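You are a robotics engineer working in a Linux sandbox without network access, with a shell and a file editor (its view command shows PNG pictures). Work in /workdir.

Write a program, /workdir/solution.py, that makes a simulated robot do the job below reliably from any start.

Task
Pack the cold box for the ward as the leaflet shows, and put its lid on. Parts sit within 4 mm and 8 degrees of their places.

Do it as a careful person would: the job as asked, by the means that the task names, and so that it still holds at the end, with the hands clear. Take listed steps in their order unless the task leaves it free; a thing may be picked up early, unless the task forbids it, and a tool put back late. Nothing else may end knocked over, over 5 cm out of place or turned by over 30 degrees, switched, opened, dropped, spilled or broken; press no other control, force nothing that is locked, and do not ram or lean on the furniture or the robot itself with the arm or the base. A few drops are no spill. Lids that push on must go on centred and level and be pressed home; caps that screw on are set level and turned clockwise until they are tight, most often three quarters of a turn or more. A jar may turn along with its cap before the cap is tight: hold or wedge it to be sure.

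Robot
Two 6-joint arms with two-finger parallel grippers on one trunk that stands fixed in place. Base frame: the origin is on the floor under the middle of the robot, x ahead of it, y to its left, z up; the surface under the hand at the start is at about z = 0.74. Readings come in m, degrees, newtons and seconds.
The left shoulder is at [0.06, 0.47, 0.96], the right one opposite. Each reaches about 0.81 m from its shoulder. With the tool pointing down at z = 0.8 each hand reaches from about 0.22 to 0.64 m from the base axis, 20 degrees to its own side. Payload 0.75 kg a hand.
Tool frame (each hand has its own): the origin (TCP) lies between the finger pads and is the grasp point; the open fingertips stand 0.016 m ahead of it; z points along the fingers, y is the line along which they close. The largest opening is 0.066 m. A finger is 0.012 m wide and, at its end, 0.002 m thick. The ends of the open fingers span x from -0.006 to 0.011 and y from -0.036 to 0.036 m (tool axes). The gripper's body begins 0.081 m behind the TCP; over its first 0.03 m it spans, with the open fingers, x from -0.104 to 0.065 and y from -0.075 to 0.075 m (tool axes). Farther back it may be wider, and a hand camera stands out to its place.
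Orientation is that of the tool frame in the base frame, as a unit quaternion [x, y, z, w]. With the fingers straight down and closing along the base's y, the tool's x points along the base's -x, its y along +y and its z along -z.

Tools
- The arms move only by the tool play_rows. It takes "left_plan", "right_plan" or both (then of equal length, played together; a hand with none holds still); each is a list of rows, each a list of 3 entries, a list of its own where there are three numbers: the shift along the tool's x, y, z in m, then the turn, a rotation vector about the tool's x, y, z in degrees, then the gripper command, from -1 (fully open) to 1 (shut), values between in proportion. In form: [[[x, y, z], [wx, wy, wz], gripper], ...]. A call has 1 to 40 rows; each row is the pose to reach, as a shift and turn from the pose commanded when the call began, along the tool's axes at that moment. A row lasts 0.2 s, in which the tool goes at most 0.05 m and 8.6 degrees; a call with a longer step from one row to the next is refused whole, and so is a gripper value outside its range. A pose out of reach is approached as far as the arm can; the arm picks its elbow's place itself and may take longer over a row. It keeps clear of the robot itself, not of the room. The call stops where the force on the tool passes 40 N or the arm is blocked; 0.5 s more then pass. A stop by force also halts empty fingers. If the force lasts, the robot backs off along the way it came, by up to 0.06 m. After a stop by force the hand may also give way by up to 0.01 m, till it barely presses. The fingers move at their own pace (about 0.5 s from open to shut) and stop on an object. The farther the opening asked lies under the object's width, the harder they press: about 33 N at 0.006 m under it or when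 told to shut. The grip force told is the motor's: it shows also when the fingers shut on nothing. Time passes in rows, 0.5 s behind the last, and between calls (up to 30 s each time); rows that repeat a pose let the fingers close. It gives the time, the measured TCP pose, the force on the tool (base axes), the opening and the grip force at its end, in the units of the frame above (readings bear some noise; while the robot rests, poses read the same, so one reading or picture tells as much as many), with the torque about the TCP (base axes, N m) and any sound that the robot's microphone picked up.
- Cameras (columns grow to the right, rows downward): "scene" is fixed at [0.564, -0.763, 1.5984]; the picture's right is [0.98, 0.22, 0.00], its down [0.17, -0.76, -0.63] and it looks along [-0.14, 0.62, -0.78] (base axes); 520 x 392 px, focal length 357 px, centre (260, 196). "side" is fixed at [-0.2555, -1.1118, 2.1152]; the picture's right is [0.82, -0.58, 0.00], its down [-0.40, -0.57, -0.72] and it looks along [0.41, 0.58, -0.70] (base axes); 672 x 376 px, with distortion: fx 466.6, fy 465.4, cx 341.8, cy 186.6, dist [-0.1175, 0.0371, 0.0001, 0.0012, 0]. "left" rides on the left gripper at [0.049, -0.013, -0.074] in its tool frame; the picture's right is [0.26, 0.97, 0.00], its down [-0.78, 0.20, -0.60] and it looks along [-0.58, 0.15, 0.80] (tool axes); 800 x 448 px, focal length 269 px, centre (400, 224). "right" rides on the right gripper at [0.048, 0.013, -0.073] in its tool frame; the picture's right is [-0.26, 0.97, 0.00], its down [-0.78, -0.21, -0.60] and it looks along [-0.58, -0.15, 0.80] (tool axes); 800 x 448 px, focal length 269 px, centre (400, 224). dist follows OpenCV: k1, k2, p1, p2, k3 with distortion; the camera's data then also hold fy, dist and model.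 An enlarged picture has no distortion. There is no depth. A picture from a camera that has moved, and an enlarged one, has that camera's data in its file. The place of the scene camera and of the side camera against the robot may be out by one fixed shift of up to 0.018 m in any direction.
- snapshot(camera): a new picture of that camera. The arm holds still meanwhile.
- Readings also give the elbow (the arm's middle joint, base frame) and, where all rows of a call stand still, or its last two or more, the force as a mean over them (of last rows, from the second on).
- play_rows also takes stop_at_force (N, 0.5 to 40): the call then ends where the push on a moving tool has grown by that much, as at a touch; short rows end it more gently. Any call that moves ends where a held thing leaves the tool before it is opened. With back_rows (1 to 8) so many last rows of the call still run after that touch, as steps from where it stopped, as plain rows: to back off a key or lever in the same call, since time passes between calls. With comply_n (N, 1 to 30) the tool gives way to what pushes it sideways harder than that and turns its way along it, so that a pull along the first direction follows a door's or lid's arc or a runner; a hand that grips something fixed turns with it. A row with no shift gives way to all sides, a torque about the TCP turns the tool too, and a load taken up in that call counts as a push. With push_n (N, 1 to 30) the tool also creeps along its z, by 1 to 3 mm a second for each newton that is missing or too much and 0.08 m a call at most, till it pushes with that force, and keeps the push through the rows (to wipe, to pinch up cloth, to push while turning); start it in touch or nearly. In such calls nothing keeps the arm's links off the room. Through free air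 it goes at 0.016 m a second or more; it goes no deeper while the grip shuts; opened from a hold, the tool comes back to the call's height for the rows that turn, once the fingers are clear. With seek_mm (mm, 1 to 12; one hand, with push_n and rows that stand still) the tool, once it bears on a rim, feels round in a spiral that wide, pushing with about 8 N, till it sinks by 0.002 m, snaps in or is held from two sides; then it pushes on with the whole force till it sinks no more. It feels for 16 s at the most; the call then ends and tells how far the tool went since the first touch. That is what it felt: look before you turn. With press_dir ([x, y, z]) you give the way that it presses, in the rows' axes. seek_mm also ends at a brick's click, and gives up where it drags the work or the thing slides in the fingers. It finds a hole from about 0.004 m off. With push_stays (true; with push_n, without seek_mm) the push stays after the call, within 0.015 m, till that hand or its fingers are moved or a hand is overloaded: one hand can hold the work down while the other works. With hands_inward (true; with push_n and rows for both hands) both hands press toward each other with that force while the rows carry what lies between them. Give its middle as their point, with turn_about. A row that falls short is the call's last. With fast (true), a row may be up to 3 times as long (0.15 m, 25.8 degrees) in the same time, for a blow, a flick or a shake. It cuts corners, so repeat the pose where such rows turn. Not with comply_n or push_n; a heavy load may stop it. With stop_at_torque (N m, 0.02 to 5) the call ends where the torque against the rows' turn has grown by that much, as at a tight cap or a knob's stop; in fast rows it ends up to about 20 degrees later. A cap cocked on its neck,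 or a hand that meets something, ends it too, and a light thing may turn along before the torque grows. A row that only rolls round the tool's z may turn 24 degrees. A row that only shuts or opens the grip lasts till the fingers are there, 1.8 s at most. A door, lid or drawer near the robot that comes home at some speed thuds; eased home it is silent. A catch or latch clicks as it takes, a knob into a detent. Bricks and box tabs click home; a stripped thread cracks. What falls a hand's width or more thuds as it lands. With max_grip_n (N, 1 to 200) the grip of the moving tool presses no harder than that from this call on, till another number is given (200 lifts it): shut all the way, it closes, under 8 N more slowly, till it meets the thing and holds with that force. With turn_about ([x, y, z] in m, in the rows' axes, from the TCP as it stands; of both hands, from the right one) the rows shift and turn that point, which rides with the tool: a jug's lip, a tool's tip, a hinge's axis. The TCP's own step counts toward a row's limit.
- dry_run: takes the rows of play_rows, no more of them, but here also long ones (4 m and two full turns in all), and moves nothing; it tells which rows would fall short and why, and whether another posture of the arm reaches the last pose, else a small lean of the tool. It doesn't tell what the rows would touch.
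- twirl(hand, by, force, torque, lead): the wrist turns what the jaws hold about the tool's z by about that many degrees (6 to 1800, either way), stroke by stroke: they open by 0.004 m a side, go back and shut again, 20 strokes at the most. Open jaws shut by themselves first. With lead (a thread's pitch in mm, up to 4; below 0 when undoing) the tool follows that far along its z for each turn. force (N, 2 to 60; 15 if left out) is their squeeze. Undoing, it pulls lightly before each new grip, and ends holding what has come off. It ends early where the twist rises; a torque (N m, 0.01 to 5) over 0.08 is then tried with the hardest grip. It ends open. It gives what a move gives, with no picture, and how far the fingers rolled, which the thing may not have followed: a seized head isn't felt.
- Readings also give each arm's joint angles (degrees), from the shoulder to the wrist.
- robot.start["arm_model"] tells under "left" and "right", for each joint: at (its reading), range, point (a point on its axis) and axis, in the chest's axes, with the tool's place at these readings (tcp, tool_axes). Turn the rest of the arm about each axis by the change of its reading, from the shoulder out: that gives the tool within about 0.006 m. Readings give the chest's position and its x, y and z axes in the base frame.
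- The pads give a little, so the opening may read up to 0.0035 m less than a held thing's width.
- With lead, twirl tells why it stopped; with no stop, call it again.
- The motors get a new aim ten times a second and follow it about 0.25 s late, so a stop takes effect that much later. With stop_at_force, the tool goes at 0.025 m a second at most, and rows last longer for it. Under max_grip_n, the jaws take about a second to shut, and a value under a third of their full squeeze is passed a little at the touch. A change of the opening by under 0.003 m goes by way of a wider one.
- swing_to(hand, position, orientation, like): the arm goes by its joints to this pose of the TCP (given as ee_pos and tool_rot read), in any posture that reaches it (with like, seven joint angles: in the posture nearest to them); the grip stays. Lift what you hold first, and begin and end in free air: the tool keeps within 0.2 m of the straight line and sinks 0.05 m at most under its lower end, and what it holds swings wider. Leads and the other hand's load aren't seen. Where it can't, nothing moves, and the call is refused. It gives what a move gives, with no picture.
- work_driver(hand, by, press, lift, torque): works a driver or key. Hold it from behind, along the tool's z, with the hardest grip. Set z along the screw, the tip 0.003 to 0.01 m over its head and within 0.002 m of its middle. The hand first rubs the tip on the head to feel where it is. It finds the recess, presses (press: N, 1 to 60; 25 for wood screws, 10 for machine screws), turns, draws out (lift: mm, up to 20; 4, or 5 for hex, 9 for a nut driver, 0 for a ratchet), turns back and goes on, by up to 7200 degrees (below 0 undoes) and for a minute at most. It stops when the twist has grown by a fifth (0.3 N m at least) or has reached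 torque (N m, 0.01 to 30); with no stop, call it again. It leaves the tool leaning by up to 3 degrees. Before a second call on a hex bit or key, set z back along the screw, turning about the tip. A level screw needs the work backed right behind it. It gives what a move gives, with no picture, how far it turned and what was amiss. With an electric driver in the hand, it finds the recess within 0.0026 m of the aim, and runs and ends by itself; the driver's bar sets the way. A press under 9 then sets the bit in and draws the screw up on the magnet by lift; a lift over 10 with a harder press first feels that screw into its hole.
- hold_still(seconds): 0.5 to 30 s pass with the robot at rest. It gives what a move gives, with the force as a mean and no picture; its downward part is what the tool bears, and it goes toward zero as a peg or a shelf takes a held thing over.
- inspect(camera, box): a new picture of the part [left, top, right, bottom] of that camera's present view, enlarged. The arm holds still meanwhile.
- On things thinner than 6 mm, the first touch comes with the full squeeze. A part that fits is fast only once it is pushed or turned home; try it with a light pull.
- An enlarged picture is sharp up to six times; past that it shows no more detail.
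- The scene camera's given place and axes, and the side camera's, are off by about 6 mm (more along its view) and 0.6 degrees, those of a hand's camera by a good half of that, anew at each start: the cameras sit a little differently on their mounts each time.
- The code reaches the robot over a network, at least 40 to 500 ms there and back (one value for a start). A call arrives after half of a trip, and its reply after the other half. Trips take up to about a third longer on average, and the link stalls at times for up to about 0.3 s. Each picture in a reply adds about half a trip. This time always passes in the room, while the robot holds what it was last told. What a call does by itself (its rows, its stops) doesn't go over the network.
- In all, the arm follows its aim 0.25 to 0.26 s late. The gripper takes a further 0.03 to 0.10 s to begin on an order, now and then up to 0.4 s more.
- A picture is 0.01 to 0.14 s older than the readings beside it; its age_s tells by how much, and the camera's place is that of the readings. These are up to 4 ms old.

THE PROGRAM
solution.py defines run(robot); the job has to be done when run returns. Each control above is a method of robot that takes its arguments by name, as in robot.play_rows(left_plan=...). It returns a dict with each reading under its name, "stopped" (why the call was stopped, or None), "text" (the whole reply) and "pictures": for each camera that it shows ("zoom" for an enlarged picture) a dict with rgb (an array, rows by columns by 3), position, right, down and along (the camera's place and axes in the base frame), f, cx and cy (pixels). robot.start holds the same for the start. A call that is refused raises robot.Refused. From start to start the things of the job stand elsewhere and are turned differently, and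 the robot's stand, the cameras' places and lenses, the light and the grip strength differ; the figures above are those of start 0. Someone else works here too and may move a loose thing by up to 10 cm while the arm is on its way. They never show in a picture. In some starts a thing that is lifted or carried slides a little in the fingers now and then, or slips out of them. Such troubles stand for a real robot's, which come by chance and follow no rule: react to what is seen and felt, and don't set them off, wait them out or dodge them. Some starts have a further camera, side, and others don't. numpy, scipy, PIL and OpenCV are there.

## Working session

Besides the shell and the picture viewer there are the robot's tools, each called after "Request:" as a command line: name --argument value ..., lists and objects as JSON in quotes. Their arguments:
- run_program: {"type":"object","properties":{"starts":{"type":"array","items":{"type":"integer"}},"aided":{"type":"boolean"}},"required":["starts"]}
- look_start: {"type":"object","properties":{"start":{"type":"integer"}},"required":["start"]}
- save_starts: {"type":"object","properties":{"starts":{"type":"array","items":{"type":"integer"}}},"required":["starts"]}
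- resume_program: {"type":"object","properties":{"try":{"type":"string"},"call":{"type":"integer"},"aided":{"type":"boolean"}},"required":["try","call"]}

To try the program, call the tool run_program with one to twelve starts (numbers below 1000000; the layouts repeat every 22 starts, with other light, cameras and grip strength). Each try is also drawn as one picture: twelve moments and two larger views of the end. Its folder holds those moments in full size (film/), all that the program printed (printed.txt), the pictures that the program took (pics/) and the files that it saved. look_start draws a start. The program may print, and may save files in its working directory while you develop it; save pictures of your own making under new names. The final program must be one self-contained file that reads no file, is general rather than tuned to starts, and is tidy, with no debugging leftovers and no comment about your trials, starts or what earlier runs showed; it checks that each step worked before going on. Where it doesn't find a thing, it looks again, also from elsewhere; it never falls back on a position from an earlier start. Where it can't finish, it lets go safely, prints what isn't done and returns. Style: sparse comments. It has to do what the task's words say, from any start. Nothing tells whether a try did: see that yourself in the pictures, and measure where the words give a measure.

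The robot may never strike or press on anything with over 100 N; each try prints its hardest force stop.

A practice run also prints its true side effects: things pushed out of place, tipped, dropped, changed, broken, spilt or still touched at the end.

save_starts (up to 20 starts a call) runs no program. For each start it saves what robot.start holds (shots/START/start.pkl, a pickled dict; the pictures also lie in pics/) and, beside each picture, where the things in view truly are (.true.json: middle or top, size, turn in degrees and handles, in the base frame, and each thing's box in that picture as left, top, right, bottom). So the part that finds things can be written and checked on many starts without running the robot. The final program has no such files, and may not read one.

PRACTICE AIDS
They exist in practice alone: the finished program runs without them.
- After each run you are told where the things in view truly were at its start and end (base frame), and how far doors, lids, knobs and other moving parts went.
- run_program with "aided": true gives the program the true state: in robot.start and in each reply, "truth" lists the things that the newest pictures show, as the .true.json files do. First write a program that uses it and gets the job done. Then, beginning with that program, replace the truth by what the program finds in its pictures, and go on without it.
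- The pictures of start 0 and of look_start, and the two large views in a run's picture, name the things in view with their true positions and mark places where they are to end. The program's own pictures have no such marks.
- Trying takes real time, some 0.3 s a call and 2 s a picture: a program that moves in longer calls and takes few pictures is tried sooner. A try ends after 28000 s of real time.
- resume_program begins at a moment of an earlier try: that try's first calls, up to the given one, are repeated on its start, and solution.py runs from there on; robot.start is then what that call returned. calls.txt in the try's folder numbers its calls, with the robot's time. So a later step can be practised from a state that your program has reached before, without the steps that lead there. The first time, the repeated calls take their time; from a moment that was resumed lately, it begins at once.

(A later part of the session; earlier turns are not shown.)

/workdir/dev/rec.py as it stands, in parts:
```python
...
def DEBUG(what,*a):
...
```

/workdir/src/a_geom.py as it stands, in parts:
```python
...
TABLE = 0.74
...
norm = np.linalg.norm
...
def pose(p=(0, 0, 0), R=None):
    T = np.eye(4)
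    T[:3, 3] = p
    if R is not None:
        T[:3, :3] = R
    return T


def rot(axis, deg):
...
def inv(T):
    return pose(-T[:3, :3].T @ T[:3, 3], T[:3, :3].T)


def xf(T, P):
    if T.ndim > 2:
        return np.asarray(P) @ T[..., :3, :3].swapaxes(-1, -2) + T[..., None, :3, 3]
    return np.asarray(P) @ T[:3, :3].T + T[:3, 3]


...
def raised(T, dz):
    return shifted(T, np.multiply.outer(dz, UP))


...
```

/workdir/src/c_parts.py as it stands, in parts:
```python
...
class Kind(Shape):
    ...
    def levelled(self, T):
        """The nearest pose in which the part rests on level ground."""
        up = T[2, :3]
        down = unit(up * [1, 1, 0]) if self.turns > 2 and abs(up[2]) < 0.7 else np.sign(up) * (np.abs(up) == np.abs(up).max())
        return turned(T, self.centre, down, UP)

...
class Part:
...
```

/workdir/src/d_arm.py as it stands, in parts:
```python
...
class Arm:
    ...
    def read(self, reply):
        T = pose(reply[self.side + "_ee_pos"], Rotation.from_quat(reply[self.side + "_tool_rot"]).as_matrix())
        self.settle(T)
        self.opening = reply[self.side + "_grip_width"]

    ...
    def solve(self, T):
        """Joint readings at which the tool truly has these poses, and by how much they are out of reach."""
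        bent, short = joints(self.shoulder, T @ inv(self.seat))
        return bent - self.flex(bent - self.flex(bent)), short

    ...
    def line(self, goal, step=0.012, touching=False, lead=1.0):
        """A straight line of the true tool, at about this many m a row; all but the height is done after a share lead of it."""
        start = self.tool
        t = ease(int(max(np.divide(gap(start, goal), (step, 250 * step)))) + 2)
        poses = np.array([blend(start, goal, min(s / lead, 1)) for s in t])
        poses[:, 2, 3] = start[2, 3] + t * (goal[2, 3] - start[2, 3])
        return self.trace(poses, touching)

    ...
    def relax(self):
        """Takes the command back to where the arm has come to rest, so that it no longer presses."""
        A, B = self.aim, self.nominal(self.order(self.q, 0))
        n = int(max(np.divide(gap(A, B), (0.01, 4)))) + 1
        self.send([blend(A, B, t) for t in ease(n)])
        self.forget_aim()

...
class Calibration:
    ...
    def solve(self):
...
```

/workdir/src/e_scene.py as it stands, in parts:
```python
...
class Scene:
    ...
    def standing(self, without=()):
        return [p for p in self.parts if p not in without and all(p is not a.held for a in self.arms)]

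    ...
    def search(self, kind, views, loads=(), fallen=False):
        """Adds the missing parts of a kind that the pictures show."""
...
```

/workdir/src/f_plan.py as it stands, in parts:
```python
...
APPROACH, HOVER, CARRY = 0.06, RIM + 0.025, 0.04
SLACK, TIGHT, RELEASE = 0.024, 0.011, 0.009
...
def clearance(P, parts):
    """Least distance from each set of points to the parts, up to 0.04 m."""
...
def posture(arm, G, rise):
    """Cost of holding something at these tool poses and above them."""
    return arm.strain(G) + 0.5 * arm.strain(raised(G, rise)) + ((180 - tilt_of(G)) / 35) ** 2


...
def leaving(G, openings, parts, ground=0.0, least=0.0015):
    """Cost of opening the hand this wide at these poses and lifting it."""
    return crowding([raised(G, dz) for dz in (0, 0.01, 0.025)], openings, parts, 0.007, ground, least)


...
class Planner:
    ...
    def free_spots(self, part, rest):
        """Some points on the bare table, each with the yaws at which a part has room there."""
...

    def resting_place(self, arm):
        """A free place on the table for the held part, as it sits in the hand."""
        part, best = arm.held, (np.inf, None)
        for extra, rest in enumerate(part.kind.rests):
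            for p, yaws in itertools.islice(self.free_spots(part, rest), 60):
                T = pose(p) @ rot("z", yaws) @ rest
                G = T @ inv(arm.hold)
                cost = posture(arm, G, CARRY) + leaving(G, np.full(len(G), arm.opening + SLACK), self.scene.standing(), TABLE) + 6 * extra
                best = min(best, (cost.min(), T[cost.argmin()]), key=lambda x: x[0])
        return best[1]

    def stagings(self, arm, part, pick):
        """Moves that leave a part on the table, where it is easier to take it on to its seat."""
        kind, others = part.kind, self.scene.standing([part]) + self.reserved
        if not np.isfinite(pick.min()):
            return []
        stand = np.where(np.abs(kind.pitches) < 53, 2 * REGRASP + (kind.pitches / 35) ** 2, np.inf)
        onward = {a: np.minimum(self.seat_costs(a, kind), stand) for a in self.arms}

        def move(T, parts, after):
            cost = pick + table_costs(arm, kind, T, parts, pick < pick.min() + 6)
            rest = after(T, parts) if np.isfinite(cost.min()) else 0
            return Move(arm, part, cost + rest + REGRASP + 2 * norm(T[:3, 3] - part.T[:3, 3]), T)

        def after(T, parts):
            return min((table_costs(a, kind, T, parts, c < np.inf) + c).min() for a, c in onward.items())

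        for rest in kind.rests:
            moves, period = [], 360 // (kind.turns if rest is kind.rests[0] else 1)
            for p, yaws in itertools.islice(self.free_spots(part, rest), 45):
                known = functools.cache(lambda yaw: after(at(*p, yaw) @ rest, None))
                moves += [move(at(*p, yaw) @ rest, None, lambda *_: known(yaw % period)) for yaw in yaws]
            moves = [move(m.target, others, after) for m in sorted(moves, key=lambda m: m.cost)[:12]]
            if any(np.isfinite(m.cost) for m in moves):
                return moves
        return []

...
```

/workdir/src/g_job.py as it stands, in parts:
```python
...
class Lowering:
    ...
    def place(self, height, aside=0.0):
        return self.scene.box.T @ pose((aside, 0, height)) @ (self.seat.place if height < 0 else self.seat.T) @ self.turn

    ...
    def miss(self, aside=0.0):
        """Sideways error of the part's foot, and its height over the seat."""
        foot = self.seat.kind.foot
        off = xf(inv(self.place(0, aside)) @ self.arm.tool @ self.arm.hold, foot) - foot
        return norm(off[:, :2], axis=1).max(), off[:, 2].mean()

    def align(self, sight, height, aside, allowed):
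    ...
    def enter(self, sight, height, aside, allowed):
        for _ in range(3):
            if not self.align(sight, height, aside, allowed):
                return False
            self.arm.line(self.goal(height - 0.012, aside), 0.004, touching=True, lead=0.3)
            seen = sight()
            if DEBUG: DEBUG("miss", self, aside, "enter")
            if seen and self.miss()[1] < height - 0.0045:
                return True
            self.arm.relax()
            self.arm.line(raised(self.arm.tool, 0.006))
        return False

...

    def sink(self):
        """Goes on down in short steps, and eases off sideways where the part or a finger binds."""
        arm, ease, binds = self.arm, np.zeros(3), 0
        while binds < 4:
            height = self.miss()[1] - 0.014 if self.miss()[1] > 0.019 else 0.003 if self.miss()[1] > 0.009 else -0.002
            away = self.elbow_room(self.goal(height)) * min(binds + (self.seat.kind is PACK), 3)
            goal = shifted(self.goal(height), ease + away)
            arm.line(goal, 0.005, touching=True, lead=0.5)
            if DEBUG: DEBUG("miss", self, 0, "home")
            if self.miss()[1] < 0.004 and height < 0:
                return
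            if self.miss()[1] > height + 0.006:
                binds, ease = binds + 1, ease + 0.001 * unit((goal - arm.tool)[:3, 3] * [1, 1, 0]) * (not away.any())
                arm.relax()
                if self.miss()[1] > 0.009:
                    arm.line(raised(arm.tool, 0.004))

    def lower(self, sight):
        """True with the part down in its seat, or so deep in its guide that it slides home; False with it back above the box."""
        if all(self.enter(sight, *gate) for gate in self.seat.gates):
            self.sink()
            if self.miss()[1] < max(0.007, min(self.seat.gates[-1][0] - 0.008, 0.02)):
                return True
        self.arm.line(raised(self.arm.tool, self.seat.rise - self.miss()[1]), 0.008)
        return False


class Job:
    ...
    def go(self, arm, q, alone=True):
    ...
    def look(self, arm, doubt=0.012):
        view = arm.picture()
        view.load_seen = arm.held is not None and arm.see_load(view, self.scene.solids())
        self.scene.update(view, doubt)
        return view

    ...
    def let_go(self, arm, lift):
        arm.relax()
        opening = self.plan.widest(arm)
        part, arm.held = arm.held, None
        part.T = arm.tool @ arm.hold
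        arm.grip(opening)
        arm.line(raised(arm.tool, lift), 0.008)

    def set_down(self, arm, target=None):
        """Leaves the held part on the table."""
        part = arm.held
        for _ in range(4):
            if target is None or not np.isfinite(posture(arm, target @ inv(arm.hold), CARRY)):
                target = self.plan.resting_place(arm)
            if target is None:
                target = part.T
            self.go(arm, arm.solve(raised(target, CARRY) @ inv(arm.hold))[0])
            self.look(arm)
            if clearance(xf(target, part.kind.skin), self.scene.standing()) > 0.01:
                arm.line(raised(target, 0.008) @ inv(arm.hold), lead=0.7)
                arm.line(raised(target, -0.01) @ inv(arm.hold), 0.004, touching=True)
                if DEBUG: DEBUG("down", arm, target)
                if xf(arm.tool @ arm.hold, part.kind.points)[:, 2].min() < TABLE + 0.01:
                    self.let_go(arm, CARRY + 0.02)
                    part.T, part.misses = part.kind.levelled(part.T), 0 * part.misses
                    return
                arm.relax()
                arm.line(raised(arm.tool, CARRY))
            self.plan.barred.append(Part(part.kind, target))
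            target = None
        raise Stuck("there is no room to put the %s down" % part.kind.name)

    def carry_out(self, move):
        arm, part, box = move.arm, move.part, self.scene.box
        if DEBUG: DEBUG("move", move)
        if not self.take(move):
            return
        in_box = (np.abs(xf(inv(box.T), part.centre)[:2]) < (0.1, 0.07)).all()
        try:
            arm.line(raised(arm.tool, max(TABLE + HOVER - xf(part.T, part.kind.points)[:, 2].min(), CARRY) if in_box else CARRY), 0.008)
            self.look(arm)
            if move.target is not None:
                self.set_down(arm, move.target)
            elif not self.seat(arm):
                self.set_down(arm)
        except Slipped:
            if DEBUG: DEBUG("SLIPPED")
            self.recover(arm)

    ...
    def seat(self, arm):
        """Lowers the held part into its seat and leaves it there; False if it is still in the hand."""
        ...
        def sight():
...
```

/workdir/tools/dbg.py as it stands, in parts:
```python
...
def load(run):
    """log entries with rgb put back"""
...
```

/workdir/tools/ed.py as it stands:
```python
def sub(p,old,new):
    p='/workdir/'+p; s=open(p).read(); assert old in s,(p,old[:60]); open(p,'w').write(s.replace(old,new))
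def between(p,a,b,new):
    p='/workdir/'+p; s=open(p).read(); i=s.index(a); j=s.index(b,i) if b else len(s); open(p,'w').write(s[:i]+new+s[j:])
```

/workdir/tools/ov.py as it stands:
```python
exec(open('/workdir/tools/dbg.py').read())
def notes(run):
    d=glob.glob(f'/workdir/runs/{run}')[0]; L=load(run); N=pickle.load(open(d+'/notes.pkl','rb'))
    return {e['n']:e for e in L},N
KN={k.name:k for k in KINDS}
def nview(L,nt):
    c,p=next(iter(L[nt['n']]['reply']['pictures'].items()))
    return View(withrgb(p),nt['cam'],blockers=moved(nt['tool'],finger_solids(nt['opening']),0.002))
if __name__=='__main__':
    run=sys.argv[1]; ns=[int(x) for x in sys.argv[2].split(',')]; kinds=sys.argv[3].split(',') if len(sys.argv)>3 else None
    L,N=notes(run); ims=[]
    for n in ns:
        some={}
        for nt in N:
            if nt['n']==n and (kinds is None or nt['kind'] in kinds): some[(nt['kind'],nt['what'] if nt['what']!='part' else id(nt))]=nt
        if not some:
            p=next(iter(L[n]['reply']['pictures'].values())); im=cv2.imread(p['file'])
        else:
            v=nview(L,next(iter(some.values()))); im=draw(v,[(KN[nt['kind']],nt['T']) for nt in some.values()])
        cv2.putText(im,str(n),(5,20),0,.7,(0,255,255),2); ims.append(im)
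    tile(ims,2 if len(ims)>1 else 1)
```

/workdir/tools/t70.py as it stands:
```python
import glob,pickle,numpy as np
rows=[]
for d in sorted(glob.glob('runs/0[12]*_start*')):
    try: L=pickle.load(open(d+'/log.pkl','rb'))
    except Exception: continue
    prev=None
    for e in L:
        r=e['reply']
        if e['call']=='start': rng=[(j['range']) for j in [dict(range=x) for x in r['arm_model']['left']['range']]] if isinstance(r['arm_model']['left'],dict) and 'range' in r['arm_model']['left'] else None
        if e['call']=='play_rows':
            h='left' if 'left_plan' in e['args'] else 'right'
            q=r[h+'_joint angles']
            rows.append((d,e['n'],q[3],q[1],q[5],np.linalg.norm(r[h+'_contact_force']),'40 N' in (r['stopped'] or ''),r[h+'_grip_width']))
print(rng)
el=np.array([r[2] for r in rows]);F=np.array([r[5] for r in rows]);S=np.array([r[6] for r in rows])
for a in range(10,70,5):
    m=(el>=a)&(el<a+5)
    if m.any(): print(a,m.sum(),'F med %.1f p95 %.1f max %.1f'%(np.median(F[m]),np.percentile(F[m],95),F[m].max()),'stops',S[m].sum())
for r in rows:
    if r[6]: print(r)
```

```bash
cd /workdir && sed -i "s/        r=e\['reply'\]/        if 'reply' not in e: continue\n        r=e['reply']/" tools/t70.py && python3 tools/t70.py; python3 - <<'E'
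import pickle
L=pickle.load(open('/workdir/runs/021_start126/log.pkl','rb'))
last={}
for e in L:
    r=e['reply']
    for t in r.get('truth') or []:
        if 'insulin' in t['name'] and t['centre'][0]>0.68:
            k=(tuple(t['centre']),t['yaw'])
            if k!=last.get('v'): print(e['n'],t); last['v']=k
print(L[0]['reply']['arm_model']['left'])
print([ (t['name'],t['centre'],t.get('size')) for t in L[0]['reply']['truth']])
E
cat runs/021_start126/printed.txt | tail; python3 tools/ov.py 021_start126 198,200
```

```text
[[-175.0, 175.0], [-104.0, 70.0], [0.0, 0.0], [2.0, 178.0], [-175.0, 175.0], [-105.0, 126.0], [-175.0, 175.0]]
20 27 F med 8.9 p95 16.3 max 35.2 stops 10
25 48 F med 10.3 p95 32.2 max 33.4 stops 7
30 46 F med 13.4 p95 17.4 max 33.5 stops 1
35 101 F med 13.5 p95 17.4 max 18.4 stops 0
40 265 F med 11.5 p95 16.8 max 37.6 stops 3
45 860 F med 9.0 p95 20.1 max 39.1 stops 47
50 1402 F med 6.0 p95 13.4 max 39.1 stops 6
55 1694 F med 4.6 p95 12.5 max 34.3 stops 0
60 1492 F med 5.5 p95 12.5 max 24.9 stops 0
65 1593 F med 4.4 p95 12.0 max 35.7 stops 0
('runs/012_start0', 76, 47.3, 45.2, 81.3, np.float64(6.008327554319921), True, 0.0164)
('runs/012_start0', 85, 46.1, 45.9, 82.0, np.float64(3.8013155617496426), True, 0.0164)
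('runs/012_start0', 96, 45.8, 46.0, 82.5, np.float64(9.007774419910836), True, 0.0163)
('runs/012_start0', 98, 48.1, 44.8, 79.4, np.float64(7.645913941446111), True, 0.0166)
('runs/012_start0', 103, 46.0, 45.9, 81.7, np.float64(5.954829972383762), True, 0.0167)
('runs/012_start0', 114, 45.8, 46.0, 82.5, np.float64(4.588027898781785), True, 0.0162)
('runs/012_start0', 116, 49.0, 44.4, 78.7, np.float64(4.356604182158393), True, 0.0171)
('runs/012_start0', 159, 47.5, 45.2, 81.1, np.float64(5.281098370604358), True, 0.0165)
('runs/012_start0', 163, 48.7, 44.5, 79.3, np.float64(8.319254774317228), True, 0.0166)
('runs/012_start0', 168, 47.7, 45.2, 83.0, np.float64(22.156037551872853), True, 0.0162)
('runs/012_start0', 177, 44.5, 46.7, 84.2, np.float64(4.186884283091664), True, 0.0162)
('runs/012_start0', 179, 48.2, 44.8, 79.5, np.float64(3.7549966711037173), True, 0.017)
('runs/012_start0', 184, 45.8, 46.0, 81.9, np.float64(5.4378304497290095), True, 0.0164)
('runs/012_start0', 193, 46.3, 45.8, 81.4, np.float64(3.722902093797257), True, 0.0169)
('runs/012_start0', 197, 46.9, 45.5, 80.9, np.float64(2.723967694375247), True, 0.0164)
('runs/012_start0', 230, 47.4, 45.2, 81.2, np.float64(3.7416573867739413), True, 0.0166)
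('runs/012_start0', 232, 49.7, 44.0, 78.2, np.float64(5.9715994507334464), True, 0.0169)
('runs/012_start0', 237, 47.7, 45.0, 80.6, np.float64(3.0870698080866266), True, 0.0167)
('runs/012_start0', 241, 48.3, 44.7, 79.8, np.float64(3.518522417151836), True, 0.0166)
('runs/012_start0', 246, 47.5, 45.2, 80.6, np.float64(4.411349000022556), True, 0.0165)
('runs/012_start0', 250, 49.8, 43.9, 78.6, np.float64(5.616048432839588), True, 0.0166)
('runs/012_start0', 257, 48.2, 44.8, 80.5, np.float64(3.4885527085024814), True, 0.0168)
('runs/012_start0', 259, 49.6, 44.0, 78.4, np.float64(5.289612462175278), True, 0.0169)
('runs/012_start0', 264, 49.2, 44.2, 79.1, np.float64(4.235563716909474), True, 0.0168)
('runs/012_start0', 268, 50.0, 43.8, 78.4, np.float64(6.609841147864297), True, 0.0167)
('runs/012_start0', 299, 50.4, 43.9, 79.5, np.float64(6.368673331236264), True, 0.016)
('runs/012_start0', 308, 48.4, 45.0, 81.0, np.float64(6.0909769331364245), True, 0.0159)
('runs/012_start0', 317, 50.4, 43.8, 78.8, np.float64(3.258834147360065), True, 0.0162)
('runs/012_start0', 335, 50.3, 43.9, 79.3, np.float64(9.560334722173696), True, 0.0161)
('runs/012_start0', 364, 47.5, 45.1, 82.0, np.float64(5.128352561983234), True, 0.0161)
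('runs/012_start0', 366, 49.1, 44.3, 79.4, np.float64(8.028698524667618), True, 0.0164)
('runs/012_start0', 371, 46.9, 45.5, 81.6, np.float64(5.195190083144215), True, 0.0166)
('runs/012_start0', 382, 44.5, 46.7, 84.6, np.float64(6.715653356152326), True, 0.0165)
('runs/012_start0', 389, 43.6, 47.2, 85.7, np.float64(2.9698484809834995), True, 0.0163)
('runs/012_start0', 398, 48.4, 44.6, 80.9, np.float64(5.543464620614079), True, 0.0166)
('runs/012_start0', 407, 48.1, 44.8, 80.7, np.float64(3.4190641994557516), True, 0.0166)
('runs/012_start0', 443, 47.1, 45.3, 81.8, np.float64(3.2619012860600183), True, 0.0163)
('runs/012_start0', 452, 47.6, 45.1, 81.0, np.float64(4.09878030638384), True, 0.0165)
('runs/012_start0', 456, 48.1, 44.8, 80.6, np.float64(5.491812087098392), True, 0.0169)
('runs/012_start0', 461, 46.9, 45.5, 81.8, np.float64(5.154609587543948), True, 0.0163)
('runs/012_start0', 470, 47.0, 45.4, 81.4, np.float64(5.560575509783138), True, 0.0167)
('runs/012_start0', 474, 47.8, 45.0, 80.7, np.float64(5.333854141237835), True, 0.0168)
('runs/012_start0', 481, 47.0, 45.4, 82.2, np.float64(6.2425956140054435), True, 0.0164)
('runs/012_start0', 483, 49.5, 44.1, 78.5, np.float64(4.195235392680606), True, 0.0171)
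('runs/012_start0', 554, 48.1, 44.9, 81.4, np.float64(9.61717214153932), True, 0.0164)
('runs/012_start0', 556, 49.1, 44.3, 80.1, np.float64(6.432728814430156), True, 0.0167)
('runs/012_start0', 561, 48.0, 44.8, 81.1, np.float64(6.880406964707829), True, 0.0163)
('runs/012_start0', 570, 47.9, 44.9, 80.8, np.float64(3.163858403911275), True, 0.0168)
('runs/012_start0', 579, 48.0, 44.9, 80.6, np.float64(6.500769185258003), True, 0.0165)
('runs/012_start0', 592, 50.1, 43.7, 78.7, np.float64(6.307931515164063), True, 0.017)
('runs/012_start0', 597, 48.7, 44.5, 80.1, np.float64(4.124318125460256), True, 0.0163)
('runs/012_start0', 625, 51.7, 43.2, 79.3, np.float64(3.144837038703278), True, 0.0163)
('runs/012_start0', 643, 47.4, 45.1, 82.0, np.float64(11.635291143757426), True, 0.0161)
('runs/012_start0', 652, 46.7, 45.6, 82.0, np.float64(3.676955262170047), True, 0.0166)
('runs/012_start0', 665, 48.6, 44.5, 79.2, np.float64(6.671581521648372), True, 0.0167)
('runs/012_start0', 670, 47.1, 45.3, 81.1, np.float64(8.702298546935747), True, 0.0165)
('runs/016_start11', 189, 31.8, 67.6, 46.8, np.float64(10.731728658515365), True, 0.0541)
('runs/020_start105', 200, 82.8, 46.7, 102.1, np.float64(1.2041594578792296), True, 0.0296)
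('runs/021_start137', 175, 23.9, 64.1, 111.8, np.float64(7.751773990513397), True, 0.0146)
('runs/021_start137', 176, 24.3, 64.7, 109.3, np.float64(2.195449840010015), True, 0.0146)
('runs/021_start137', 181, 23.9, 64.7, 112.2, np.float64(8.882004278314666), True, 0.0146)
('runs/021_start137', 182, 26.3, 65.5, 109.0, np.float64(9.82496819333274), True, 0.0146)
('runs/021_start137', 185, 24.6, 64.9, 111.9, np.float64(10.33150521463354), True, 0.0146)
('runs/021_start137', 189, 25.0, 65.0, 111.7, np.float64(10.460401521930217), True, 0.0146)
('runs/021_start137', 190, 24.6, 64.4, 109.3, np.float64(11.811011811017716), True, 0.0146)
('runs/021_start137', 195, 26.2, 65.5, 110.3, np.float64(11.03902169578446), True, 0.0146)
('runs/021_start137', 196, 23.7, 64.5, 110.8, np.float64(8.333666660000265), True, 0.0146)
('runs/021_start137', 201, 25.3, 64.8, 111.9, np.float64(5.459853477887479), True, 0.0146)
('runs/021_start137', 202, 24.3, 64.8, 108.8, np.float64(3.721558813185679), True, 0.0146)
('runs/021_start137', 207, 24.9, 65.0, 111.5, np.float64(9.816312953446422), True, 0.0146)
('runs/021_start137', 208, 24.8, 64.9, 108.6, np.float64(9.35200513259055), True, 0.0146)
('runs/021_start137', 213, 24.1, 64.7, 112.5, np.float64(9.101098834756163), True, 0.0146)
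('runs/021_start137', 214, 27.0, 65.8, 108.0, np.float64(14.258330898110058), True, 0.0146)
('runs/021_start137', 219, 26.1, 65.5, 110.6, np.float64(8.381527307120106), True, 0.0146)
('runs/021_start137', 220, 25.0, 65.0, 108.7, np.float64(9.621850133939938), True, 0.0146)
0 {'name': 'insulin vial', 'centre': [0.727, 0.152, 0.755], 'size': [0.03, 0.03, 0.058], 'yaw': 93.0, 'tilt': 90, 'foot_top_z': [0.737, 0.772]}
197 {'name': 'insulin vial', 'centre': [0.808, 0.17, 0.755], 'size': [0.03, 0.03, 0.058], 'yaw': 127.0, 'tilt': 90, 'foot_top_z': [0.737, 0.773]}
{'at': [52.6, 20.54, 0.01, 76.63, -0.03, 84.21, 52.32], 'range': [[-175.0, 175.0], [-104.0, 70.0], [0.0, 0.0], [2.0, 178.0], [-175.0, 175.0], [-105.0, 126.0], [-175.0, 175.0]], 'point': [[0.06, 0.47, -0.048], [0.06, 0.47, 0.0], [0.06, 0.47, 0.0], [0.1578, 0.3421, 0.26], [0.2783, 0.1845, 0.2351], [0.3386, 0.1056, 0.2226], [0.3371, 0.1077, 0.1179]], 'axis': [[0.0, 0.0, -1.0], [0.7944, 0.6074, 0.0], [0.0, 0.0, 0.0], [0.7944, 0.6074, 0.0], [-0.6027, 0.7882, 0.1249], [0.7944, 0.6074, 0.0006], [0.0143, -0.0196, 0.9997]], 'slides': [False, False, False, False, False, False, False], 'tcp': [0.3358, 0.1096, 0.0229], 'tool_axes': [[-0.9999, 0.004, 0.0135], [0.0043, 0.9998, 0.0196], [-0.0135, 0.0196, -0.9997]]}
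[('cold box', [0.545, 0.021, 0.79], [0.212, 0.152, 0.1]), ('vial insert', [0.639, 0.347, 0.781], [0.125, 0.117, 0.072]), ('insulin vial', [0.376, 0.224, 0.769], [0.03, 0.03, 0.058]), ('insulin vial', [0.727, 0.152, 0.755], [0.03, 0.03, 0.058]), ('insulin vial', [0.45, -0.096, 0.769], [0.03, 0.03, 0.058]), ('temperature logger', [0.408, 0.338, 0.77], [0.03, 0.012, 0.06]), ('cool pack', [0.555, -0.325, 0.783], [0.02, 0.114, 0.074]), ('cool pack', [0.416, -0.4, 0.75], [0.02, 0.114, 0.074]), ('cold box lid', [0.58, -0.219, 0.769], [0.212, 0.152, 0.046]), ('cold dose board', [0.576, 0.23, 0.749], [0.19, 0.22, 0.018]), ('cool pack board', [0.575, -0.275, 0.743], [0.27, 0.23, 0.006])]
Stopped: a vial was not found. Not in place: vial, logger, lid.
calls 224 t 467 cpu 62
```

View /workdir/view/a.png

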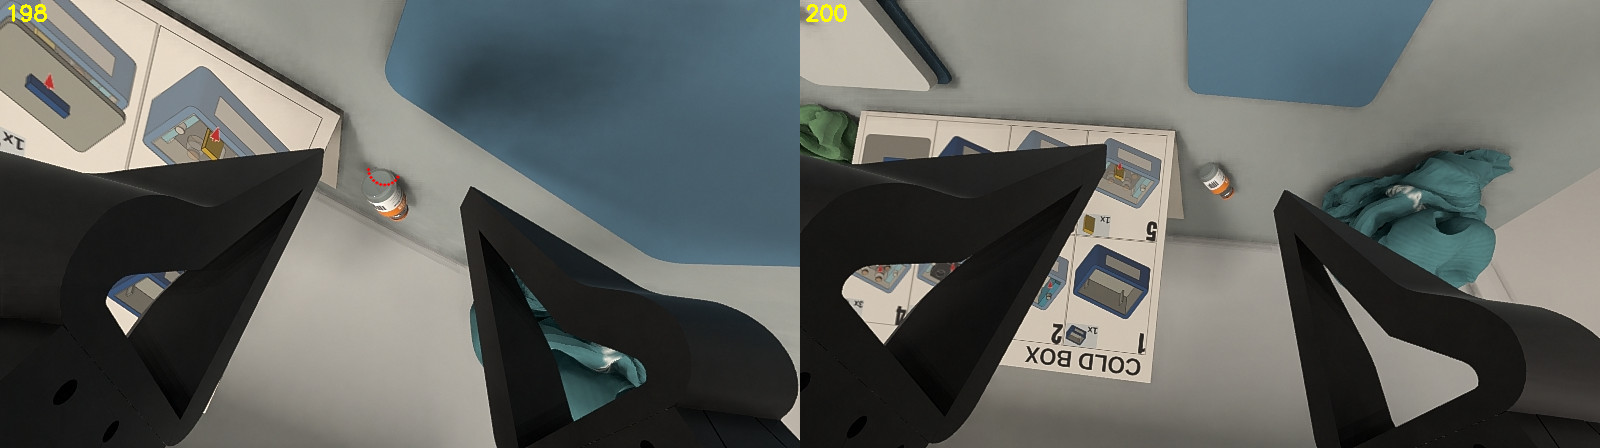

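```bash
cd /workdir && cat > tools/t72.py <<'E'
import glob,pickle,re,sys,numpy as np
NM={'pack':'cool pack','vial':'insulin vial','logger':'temperature logger','insert':'vial insert','lid':'cold box lid','box':'cold box'}
tot=0
for d in sorted(glob.glob('runs/0[12]*_start*')):
    if int(d[5:8])<int(sys.argv[1]): continue
    try: T=open(d+'/debug.txt').read().split('\n'); L=pickle.load(open(d+'/log.pkl','rb'))
    except Exception: continue
    tot+=1; mv=None; stage=''
    for l in T:
        w=l.split()
        if len(w)<2: continue
        if w[1]=='MOVE': mv=re.search(r'MOVE (.*) (left|right) at',l)[1].split()[-1]; stage=''
        elif w[1] in('align','enter','home','load','grasp'): stage+=w[1][0]
        elif w[1]=='SLIPPED':
            n=int(w[0]); e=[x for x in L if x['n']==n][0]; h='left' if 'left_plan' in e['args'] else 'right'
            p=np.array(e['reply'][h+'_ee_pos'])
            nxt=[x['reply']['truth'] for x in L if x['n']>n and x['reply'].get('truth')]
            s=''
            if nxt:
                c=[t for t in nxt[0] if t['name']==NM[mv]]
                prv=[x['reply']['truth'] for x in L if x['n']<n and x['reply'].get('truth')][-1]
                c=[t for t in c if not any(u['centre']==t['centre'] for u in prv)]
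                s=[(t['centre'],t['tilt']) for t in c]
            print(d[5:],n,mv,stage,p,s,open(d+'/printed.txt').read().split('\n')[0][:30])
print(tot)
E
python3 tools/t72.py 14; python3 - <<'E'
import glob,pickle
for d in sorted(glob.glob('/workdir/runs/02*_start*')):
    L=pickle.load(open(d+'/log.pkl','rb'))
    o=[]
    for e in L:
        if e['call']=='play_rows':
            h='left' if 'left_plan' in e['args'] else 'right'; q=e['reply'][h+'_joint angles']
            if q[3]<34: o.append('%d:%d/%d'%(e['n'],q[3],e['reply'][h+'_grip_width']*1e3))
    if o: print(d[14:],' '.join(o[:14]))
E
```

```text
019_start82 40 pack g [ 0.5552 -0.3193  0.859 ] [([0.555, -0.327, 0.783], 0)] The cold box is packed and clo
020_start105 201 logger gll [0.3501 0.2801 0.7786] [([0.333, 0.347, 0.755], 90)] Stopped: a logger was not foun
020_start113 113 pack glllalalalelalalalalehhh [0.3059 0.1134 0.8461] [] The cold box is packed and clo
020_start113 125 pack g [0.3059 0.1163 0.883 ] [([0.303, 0.126, 0.793], 0)] The cold box is packed and clo
020_start115 68 pack g [ 0.5407 -0.3825  0.8525] [([0.537, -0.379, 0.777], 0)] The cold box is packed and clo
020_start122 88 pack g [ 0.3061 -0.0439  0.8559] [([0.31, -0.038, 0.777], 0)] The cold box is packed and clo
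021_start105 41 pack gl [ 0.5148 -0.2906  0.9488] [([0.556, -0.424, 0.777], 0)] The cold box is packed and clo
021_start132 135 vial gl [0.3775 0.0495 0.9071] [([0.094, 0.17, 0.061], 90)] Stopped: a vial was not found.
021_start134 70 pack g [ 0.5875 -0.355   0.8614] [([0.582, -0.357, 0.783], 0)] The cold box is packed and clo
021_start140 28 pack g [ 0.3722 -0.14    0.8528] [([0.368, -0.143, 0.777], 0)] The cold box is packed and clo
66
020_start120 271:31/14 272:30/14 273:27/14 274:28/47 275:25/47
021_start133 71:33/15 189:28/54
021_start137 173:30/14 175:23/14 176:24/14 177:24/14 178:24/14 179:25/14 181:23/14 182:26/14 183:26/14 184:25/14 185:24/14 186:24/14 187:26/14 189:25/14
021_start151 190:30/28
```

```bash
cd /workdir && cat > /tmp/e1.py <<'E'
exec(open('/workdir/tools/ed.py').read())
G='/workdir/src/g_job.py'; P='/workdir/src/f_plan.py'
sub(G,'''        """Sideways error of the part's foot, and its height over the seat."""
        foot = self.seat.kind.foot
        off = xf(inv(self.place(0, aside)) @ self.arm.tool @ self.arm.hold, foot) - foot
        return norm(off[:, :2], axis=1).max(), off[:, 2].mean()
''','''        """Sideways error of the part's foot, its height over the seat, and that of its highest corner."""
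        foot = self.seat.kind.foot
        off = xf(inv(self.place(0, aside)) @ self.arm.tool @ self.arm.hold, foot) - foot
        return norm(off[:, :2], axis=1).max(), off[:, 2].mean(), off[:, 2].max()
''')
sub(G,'''            if seen and self.miss()[1] < height - 0.0045:
                return True
            self.arm.relax()
            self.arm.line(raised(self.arm.tool, 0.006))
''','''            _, middle, corner = self.miss()
            if seen and middle < height - 0.0045 and corner < height - 0.0025:
                return True
            self.arm.relax()
            self.arm.line(raised(self.arm.tool, 0.006 + corner - middle))
''')
sub(G,"    def sink(self):","    def sink(self, sight):")
sub(G,'''                    arm.line(raised(arm.tool, 0.004))

''','''                    arm.line(raised(arm.tool, 0.004))
                    sight()

''')
sub(G,"            self.sink()\n","            self.sink(sight)\n")
between(G,"    def set_down(self","    def carry_out",'''    def set_down(self, arm, target=None):
        """Leaves the held part on the table; if no place will do, where it came from."""
        part = arm.held
        for last in (False, False, False, False, True):
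            if target is None or not np.isfinite(posture(arm, target @ inv(arm.hold), CARRY)):
                target = self.plan.resting_place(arm)
            if target is None or last:
                target = part.T
            self.go(arm, arm.solve(raised(target, CARRY) @ inv(arm.hold))[0])
            self.look(arm)
            if last or clearance(xf(target, part.kind.skin), self.scene.standing()) > 0.01:
                arm.line(raised(target, 0.008) @ inv(arm.hold), lead=0.7)
                arm.line(raised(target, -0.01) @ inv(arm.hold), 0.004, touching=True)
                if DEBUG: DEBUG("down", arm, target)
                if last or xf(arm.tool @ arm.hold, part.kind.points)[:, 2].min() < TABLE + 0.01:
                    self.let_go(arm, CARRY + 0.02)
                    part.T, part.misses = part.kind.levelled(part.T), 0 * part.misses
                    return
                arm.relax()
                arm.line(raised(arm.tool, CARRY))
            self.plan.barred.append(Part(part.kind, target))
            target = None

''')
between(P,"    def resting_place(self","    def stagings",'''    def resting_place(self, arm):
        """A free place on the table for the held part, as it sits in the hand; one that has swung may come down on an edge."""
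        part, best = arm.held, (np.inf, None)
        for extra, rest in enumerate(part.kind.rests):
            for (p, yaws), lean in itertools.product(itertools.islice(self.free_spots(part, rest), 60), (0, -18, 18)):
                T = pose(p) @ rot("z", yaws) @ rest @ inv(arm.hold) @ rot("y", lean) @ arm.hold
                T = raised(T, TABLE - xf(T, part.kind.points)[..., 2].min(-1))
                G = T @ inv(arm.hold)
                cost = posture(arm, G, CARRY) + 6 * extra + abs(lean) / 6
                if cost.min() < best[0]:
                    cost += leaving(G, np.full(len(G), arm.opening + SLACK), self.scene.standing(), TABLE)
                    best = min(best, (cost.min(), T[cost.argmin()]), key=lambda x: x[0])
        return best[1]

''')
E
cat tools/ed.py; python3 /tmp/e1.py; sed -n '/def set_down/,/def carry_out/p' src/g_job.py | tail -8; cat tools/final.py | head -30; python3 tools/final.py 021
```

```text
def sub(p,old,new):
    p='/workdir/'+p; s=open(p).read(); assert old in s,(p,old[:60]); open(p,'w').write(s.replace(old,new))
def between(p,a,b,new):
    p='/workdir/'+p; s=open(p).read(); i=s.index(a); j=s.index(b,i) if b else len(s); open(p,'w').write(s[:i]+new+s[j:])
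                    return
                arm.relax()
                arm.line(raised(arm.tool, CARRY))
            self.plan.barred.append(Part(part.kind, target))
            target = None
        raise Stuck("there is no room to put the %s down" % part.kind.name)

    def carry_out(self, move):
exec(open('/workdir/tools/dbg.py').read())
PL={'cool pack':[(78,0,53),(-78,0,53)],'vial insert':[(0,0,52)],'insulin vial':[(30,30,53),(-30,30,53),(-30,-30,53)],'temperature logger':[(30,-30,54)],'cold box lid':[(0,0,115)]}
for d in sorted(glob.glob('/workdir/runs/%s_start*'%sys.argv[1]),key=lambda d:int(d.split('start')[1])):
    L=pickle.load(open(d+'/log.pkl','rb')); hist={}
    for e in L:
        tr=e['reply'].get('truth') or []
        b=[t for t in tr if t['name']=='cold box']
        if not b or e['call']!='snapshot': continue
        B=at(*b[0]['centre'][:2],TABLE,b[0]['yaw'])
        for t in tr:
            p=xf(inv(B),t['centre'])*1e3
            for k,q in enumerate(PL.get(t['name'],[])):
                if norm(p-q)<9: hist.setdefault((t['name'],k),[]).append(np.append(p-q,[wrap(2*(t['yaw']-b[0]['yaw']))/2*('vial'!=t['name'][-4:]),t['tilt']]))
    M={k:np.mean(h[-2:],0) for k,h in hist.items()}
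    print(d.split('_')[-1].ljust(8),' '.join('%s(%.0f,%.0f,%.0f)%.1f'%(n.split()[-1][:3],*m[:3],norm(m[:3]))+('!' if max(abs(m[3:]))>2.5 else '') for (n,k),m in M.items()).replace('-0','0'))
start105 pac(0,0,0)0.5 pac(-1,0,0)0.7 ins(-1,0,0)1.0 via(-1,1,0)1.1 via(-1,2,0)2.1 via(-1,1,0)1.5 log(-1,1,0)1.9 lid(0,1,0)1.0
start126 pac(1,2,0)2.2 pac(0,-1,0)1.4 ins(1,1,0)1.4 via(1,2,0)1.9 via(1,0,0)1.4
start132 pac(-1,-1,0)1.1 pac(-1,-1,0)1.2 ins(-1,0,0)1.0 via(-2,1,0)2.2 via(-2,0,0)1.9
start133 pac(1,-1,0)1.0 pac(0,-2,0)1.6 ins(-1,1,0)1.0 via(0,1,0)1.2 via(0,1,0)1.4 via(-1,0,0)1.2 log(-1,0,0)1.0 lid(0,0,0)0.5
start134 pac(-2,1,0)1.8 pac(-1,0,0)0.6 ins(2,1,0)2.2 via(1,1,0)1.5 via(2,1,0)1.8 via(3,3,0)4.1 log(1,0,0)1.3 lid(0,0,0)0.0
start136 pac(-1,-1,0)1.6 pac(-2,-3,0)3.0 ins(0,0,0)0.0 via(1,0,0)1.3 via(1,1,0)1.2 via(0,1,0)1.0 log(0,-1,0)0.8 lid(0,0,0)0.7
start137 pac(0,0,0)0.4 pac(-2,-1,0)2.4
start140 pac(0,0,0)0.4 pac(-1,2,0)1.9 ins(-1,-2,0)2.2 via(-2,-1,0)2.9 via(-2,-2,0)2.9 via(-3,-2,0)3.5 log(-1,-2,0)1.8 lid(0,0,0)0.0
start141 pac(0,0,0)0.5 pac(-1,1,0)1.1 ins(0,0,0)0.5 via(0,2,0)1.8 via(-1,0,0)0.7 via(0,2,0)1.8 log(0,2,0)1.6 lid(0,-1,0)0.7
start145 pac(-1,4,0)3.9 pac(-2,-3,0)3.0 ins(0,-1,0)1.1 via(2,-2,0)2.5 via(0,-1,0)1.5 via(0,-2,0)1.5 log(0,-2,0)1.5 lid(0,1,0)0.7
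start150 pac(0,0,0)0.3 pac(-1,-2,0)2.3 ins(-1,-1,0)1.4 via(0,-1,0)1.0 via(-2,-2,0)2.8 via(0,0,0)0.4 log(-2,-1,0)2.3 lid(-1,0,1)1.8
start151 pac(1,1,0)1.8 pac(-1,0,0)1.1 ins(0,0,0)0.0 via(0,0,0)0.4 via(1,-1,0)1.2 via(2,0,0)2.0 log(-1,-1,0)1.8 lid(0,0,0)0.0Traceback (most recent call last):
  File "/tmp/e1.py", line 3, in <module>
    sub(G,'''        """Sideways error of the part's foot, and its height over the seat."""
    ~~~^^^^^^^^^^^^^^^^^^^^^^^^^^^^^^^^^^^^^^^^^^^^^^^^^^^^^^^^^^^^^^^^^^^^^^^^^^^^^^^^^^^^
            foot = self.seat.kind.foot
            ^^^^^^^^^^^^^^^^^^^^^^^^^^
    ...<5 lines>...
            return norm(off[:, :2], axis=1).max(), off[:, 2].mean(), off[:, 2].max()
            ^^^^^^^^^^^^^^^^^^^^^^^^^^^^^^^^^^^^^^^^^^^^^^^^^^^^^^^^^^^^^^^^^^^^^^^^
    ''')
    ^^^^
  File "<string>", line 2, in sub
FileNotFoundError: [Errno 2] No such file or directory: '/workdir//workdir/src/g_job.py'
```

```bash
cd /workdir && sed -i "s#G='/workdir/src/g_job.py'; P='/workdir/src/f_plan.py'#G='src/g_job.py'; P='src/f_plan.py'#" /tmp/e1.py && python3 /tmp/e1.py && ./mk.sh && cat tools/sim.py | head -70; cat tools/t62.py
```

```text
"""planner only, on true layouts"""
import time
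exec(open('/workdir/tools/dbg.py').read())
def layout(s):
    seen={}
    for f in glob.glob(f'shots/{s}/pics/*.true.json')+glob.glob(f'shots/{s+22}/pics/*.true.json'):
        d=json.load(open(f)); d=d if isinstance(d,list) else d.get('things',d)
        for t in d:
            if not any(u['name']==t['name'] and norm(np.subtract(u['centre'],t['centre']))<.02 for u in seen.values()): seen[len(seen)]=t
    class R: start=pickle.load(open(f'shots/{s}/start.pkl','rb'))
    arms=[Arm(R,h) for h in('left','right')]; S=Scene(arms); S.bare[:]=1; S.bare[CELLS[...,0]<.19]=-1
    for t in seen.values():
        k=NAMES.get(t['name'])
        if k:
            if t['tilt']>45: T=at(*t['centre'][:2],t['foot_top_z'][0] if k is not VIAL else TABLE,t['yaw']+(90 if k is VIAL and s!=16 else -90 if k is VIAL else 0))@k.rests[1]
            else: T=at(*t['centre'],t['yaw'])@pose((0,0,-k.height/2))
            S.parts.append(Part(k,T))
        elif 'board' in t['name']:
            Q=xf(inv(at(*t['centre'],t['yaw'])),CELLS); S.bare[(abs(Q[...,0])<t['size'][0]/2)&(abs(Q[...,1])<t['size'][1]/2)]=-1
    S.box=S.of(BOX)[0]
    for a in arms: a.q=a.home
    return S
def say(m): 
    k=m.part.kind; G=m.part.T@k.grasps[m.index]
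    return '%s%s p%d c%.1f%s'%(k.name.split()[-1],m.arm.side[0].upper(),k.pitches[m.index[1]],m.cost,'' if m.target is None else '>(%.2f,%.2f%s)'%(*m.target[:2,3],' lying' if tilt_of(m.target)>45 else ''))
if __name__=='__main__':
  for s in map(int,sys.argv[1:]):
    S=layout(s); t=time.time(); P=Planner(S); out=[]
    if s==int(sys.argv[1]): print([(x.kind.name,int(np.isfinite(x.ease).sum()),round(x.ease.min(),2)) for x in P.seats],time.time()-t)
    plan=P.box_plan()
    if plan:
        m,way=plan; P.box_goal=m.target; P.reserved=[Part(BOX,T) for T in drag_path(S.box.T,m.target)]
        for p in way:
            a=P.aside(p)
            if a is None: out.append('CANNOT '+p.kind.name); continue
            out.append('aside '+say(a)); p.T=a.target
        out.append(say(m)+' yaw %.0f>%.0f'%(yaw_of(S.box.T),yaw_of(m.target))); S.box.T=m.target; P.reserved=[]; P.box_goal=None
    for k in(PACK,INSERT,VIAL,LOGGER,LID):
        for n in range(k.count+3):
            if not P.free(k) or not [p for p in S.of(k) if p.seat is None]: break
            m=P.choose(k); out.append(say(m))
            if not np.isfinite(m.cost): out.append('FAIL'); break
            if m.target is not None: m.part.T=m.target
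            else:
                seat=min(P.free(k),key=lambda x:x.costs(m.arm,S.box.T)[m.index]); seat.part=m.part; m.part.seat=seat; m.part.in_box=seat.T; m.part.T=S.box.T@seat.T
    print(s,'n=%d %.0fs'%(len(S.parts),time.time()-t),' | '.join(out),flush=True)
"""fallen parts: can the planner bring them home?"""
exec(open('/workdir/tools/sim.py').read().split("if __name__")[0])
rng=np.random.default_rng(int(sys.argv[1]))
def case(kind,rest,where):
    S=layout(0); S.parts=[S.box]; S.box.T=at(.33,0,TABLE,rng.choice([15,-90,170,-120])); P=Planner(S)
    order=[PACK,INSERT,VIAL,LOGGER,LID]
    for seat in P.seats:
        if order.index(seat.kind)<order.index(kind) or seat.kind is kind and len(P.free(kind))>1 and rng.random()<.5:
            p=Part(seat.kind,S.box.T@seat.place); p.seat,p.in_box,seat.part=seat,seat.place,p; S.parts.append(p)
    for _ in range(3000):
        if where=='in': T=S.box.T@at(*rng.uniform(-.08,.08,2)*[1,.65],FLOOR+FOAM*(kind in(VIAL,LOGGER))+.0005,rng.uniform(0,360))@kind.rests[rest]
        else: T=at(rng.uniform(.25,.6),rng.uniform(-.4,.4),TABLE,rng.uniform(0,360))@kind.rests[rest]
        c=clearance(xf(T,np.vstack([kind.skin*[.8,.8,1],kind.points])),S.parts)
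        if c>0 and (where!='near' or c<.02) and (where!='far' or c>.03): break
    else: return 'noplace'
    part=Part(kind,T); S.parts.append(part); out=[]
    for n in range(5):
        m=P.choose(kind); out.append(say(m))
        if not np.isfinite(m.cost): return 'FAIL(%s)'%np.round(xf(inv(S.box.T),part.centre)[:2]*1e3)
        if m.target is None: return str(n)
        part.T=m.target
    return 'LOOP'
for kind in(PACK,VIAL,LOGGER):
    for rest in range(len(kind.rests)):
        for where in('in','near','far'):
            print(kind.name,rest,where,*[case(kind,rest,where) for _ in range(5)],flush=True)
```

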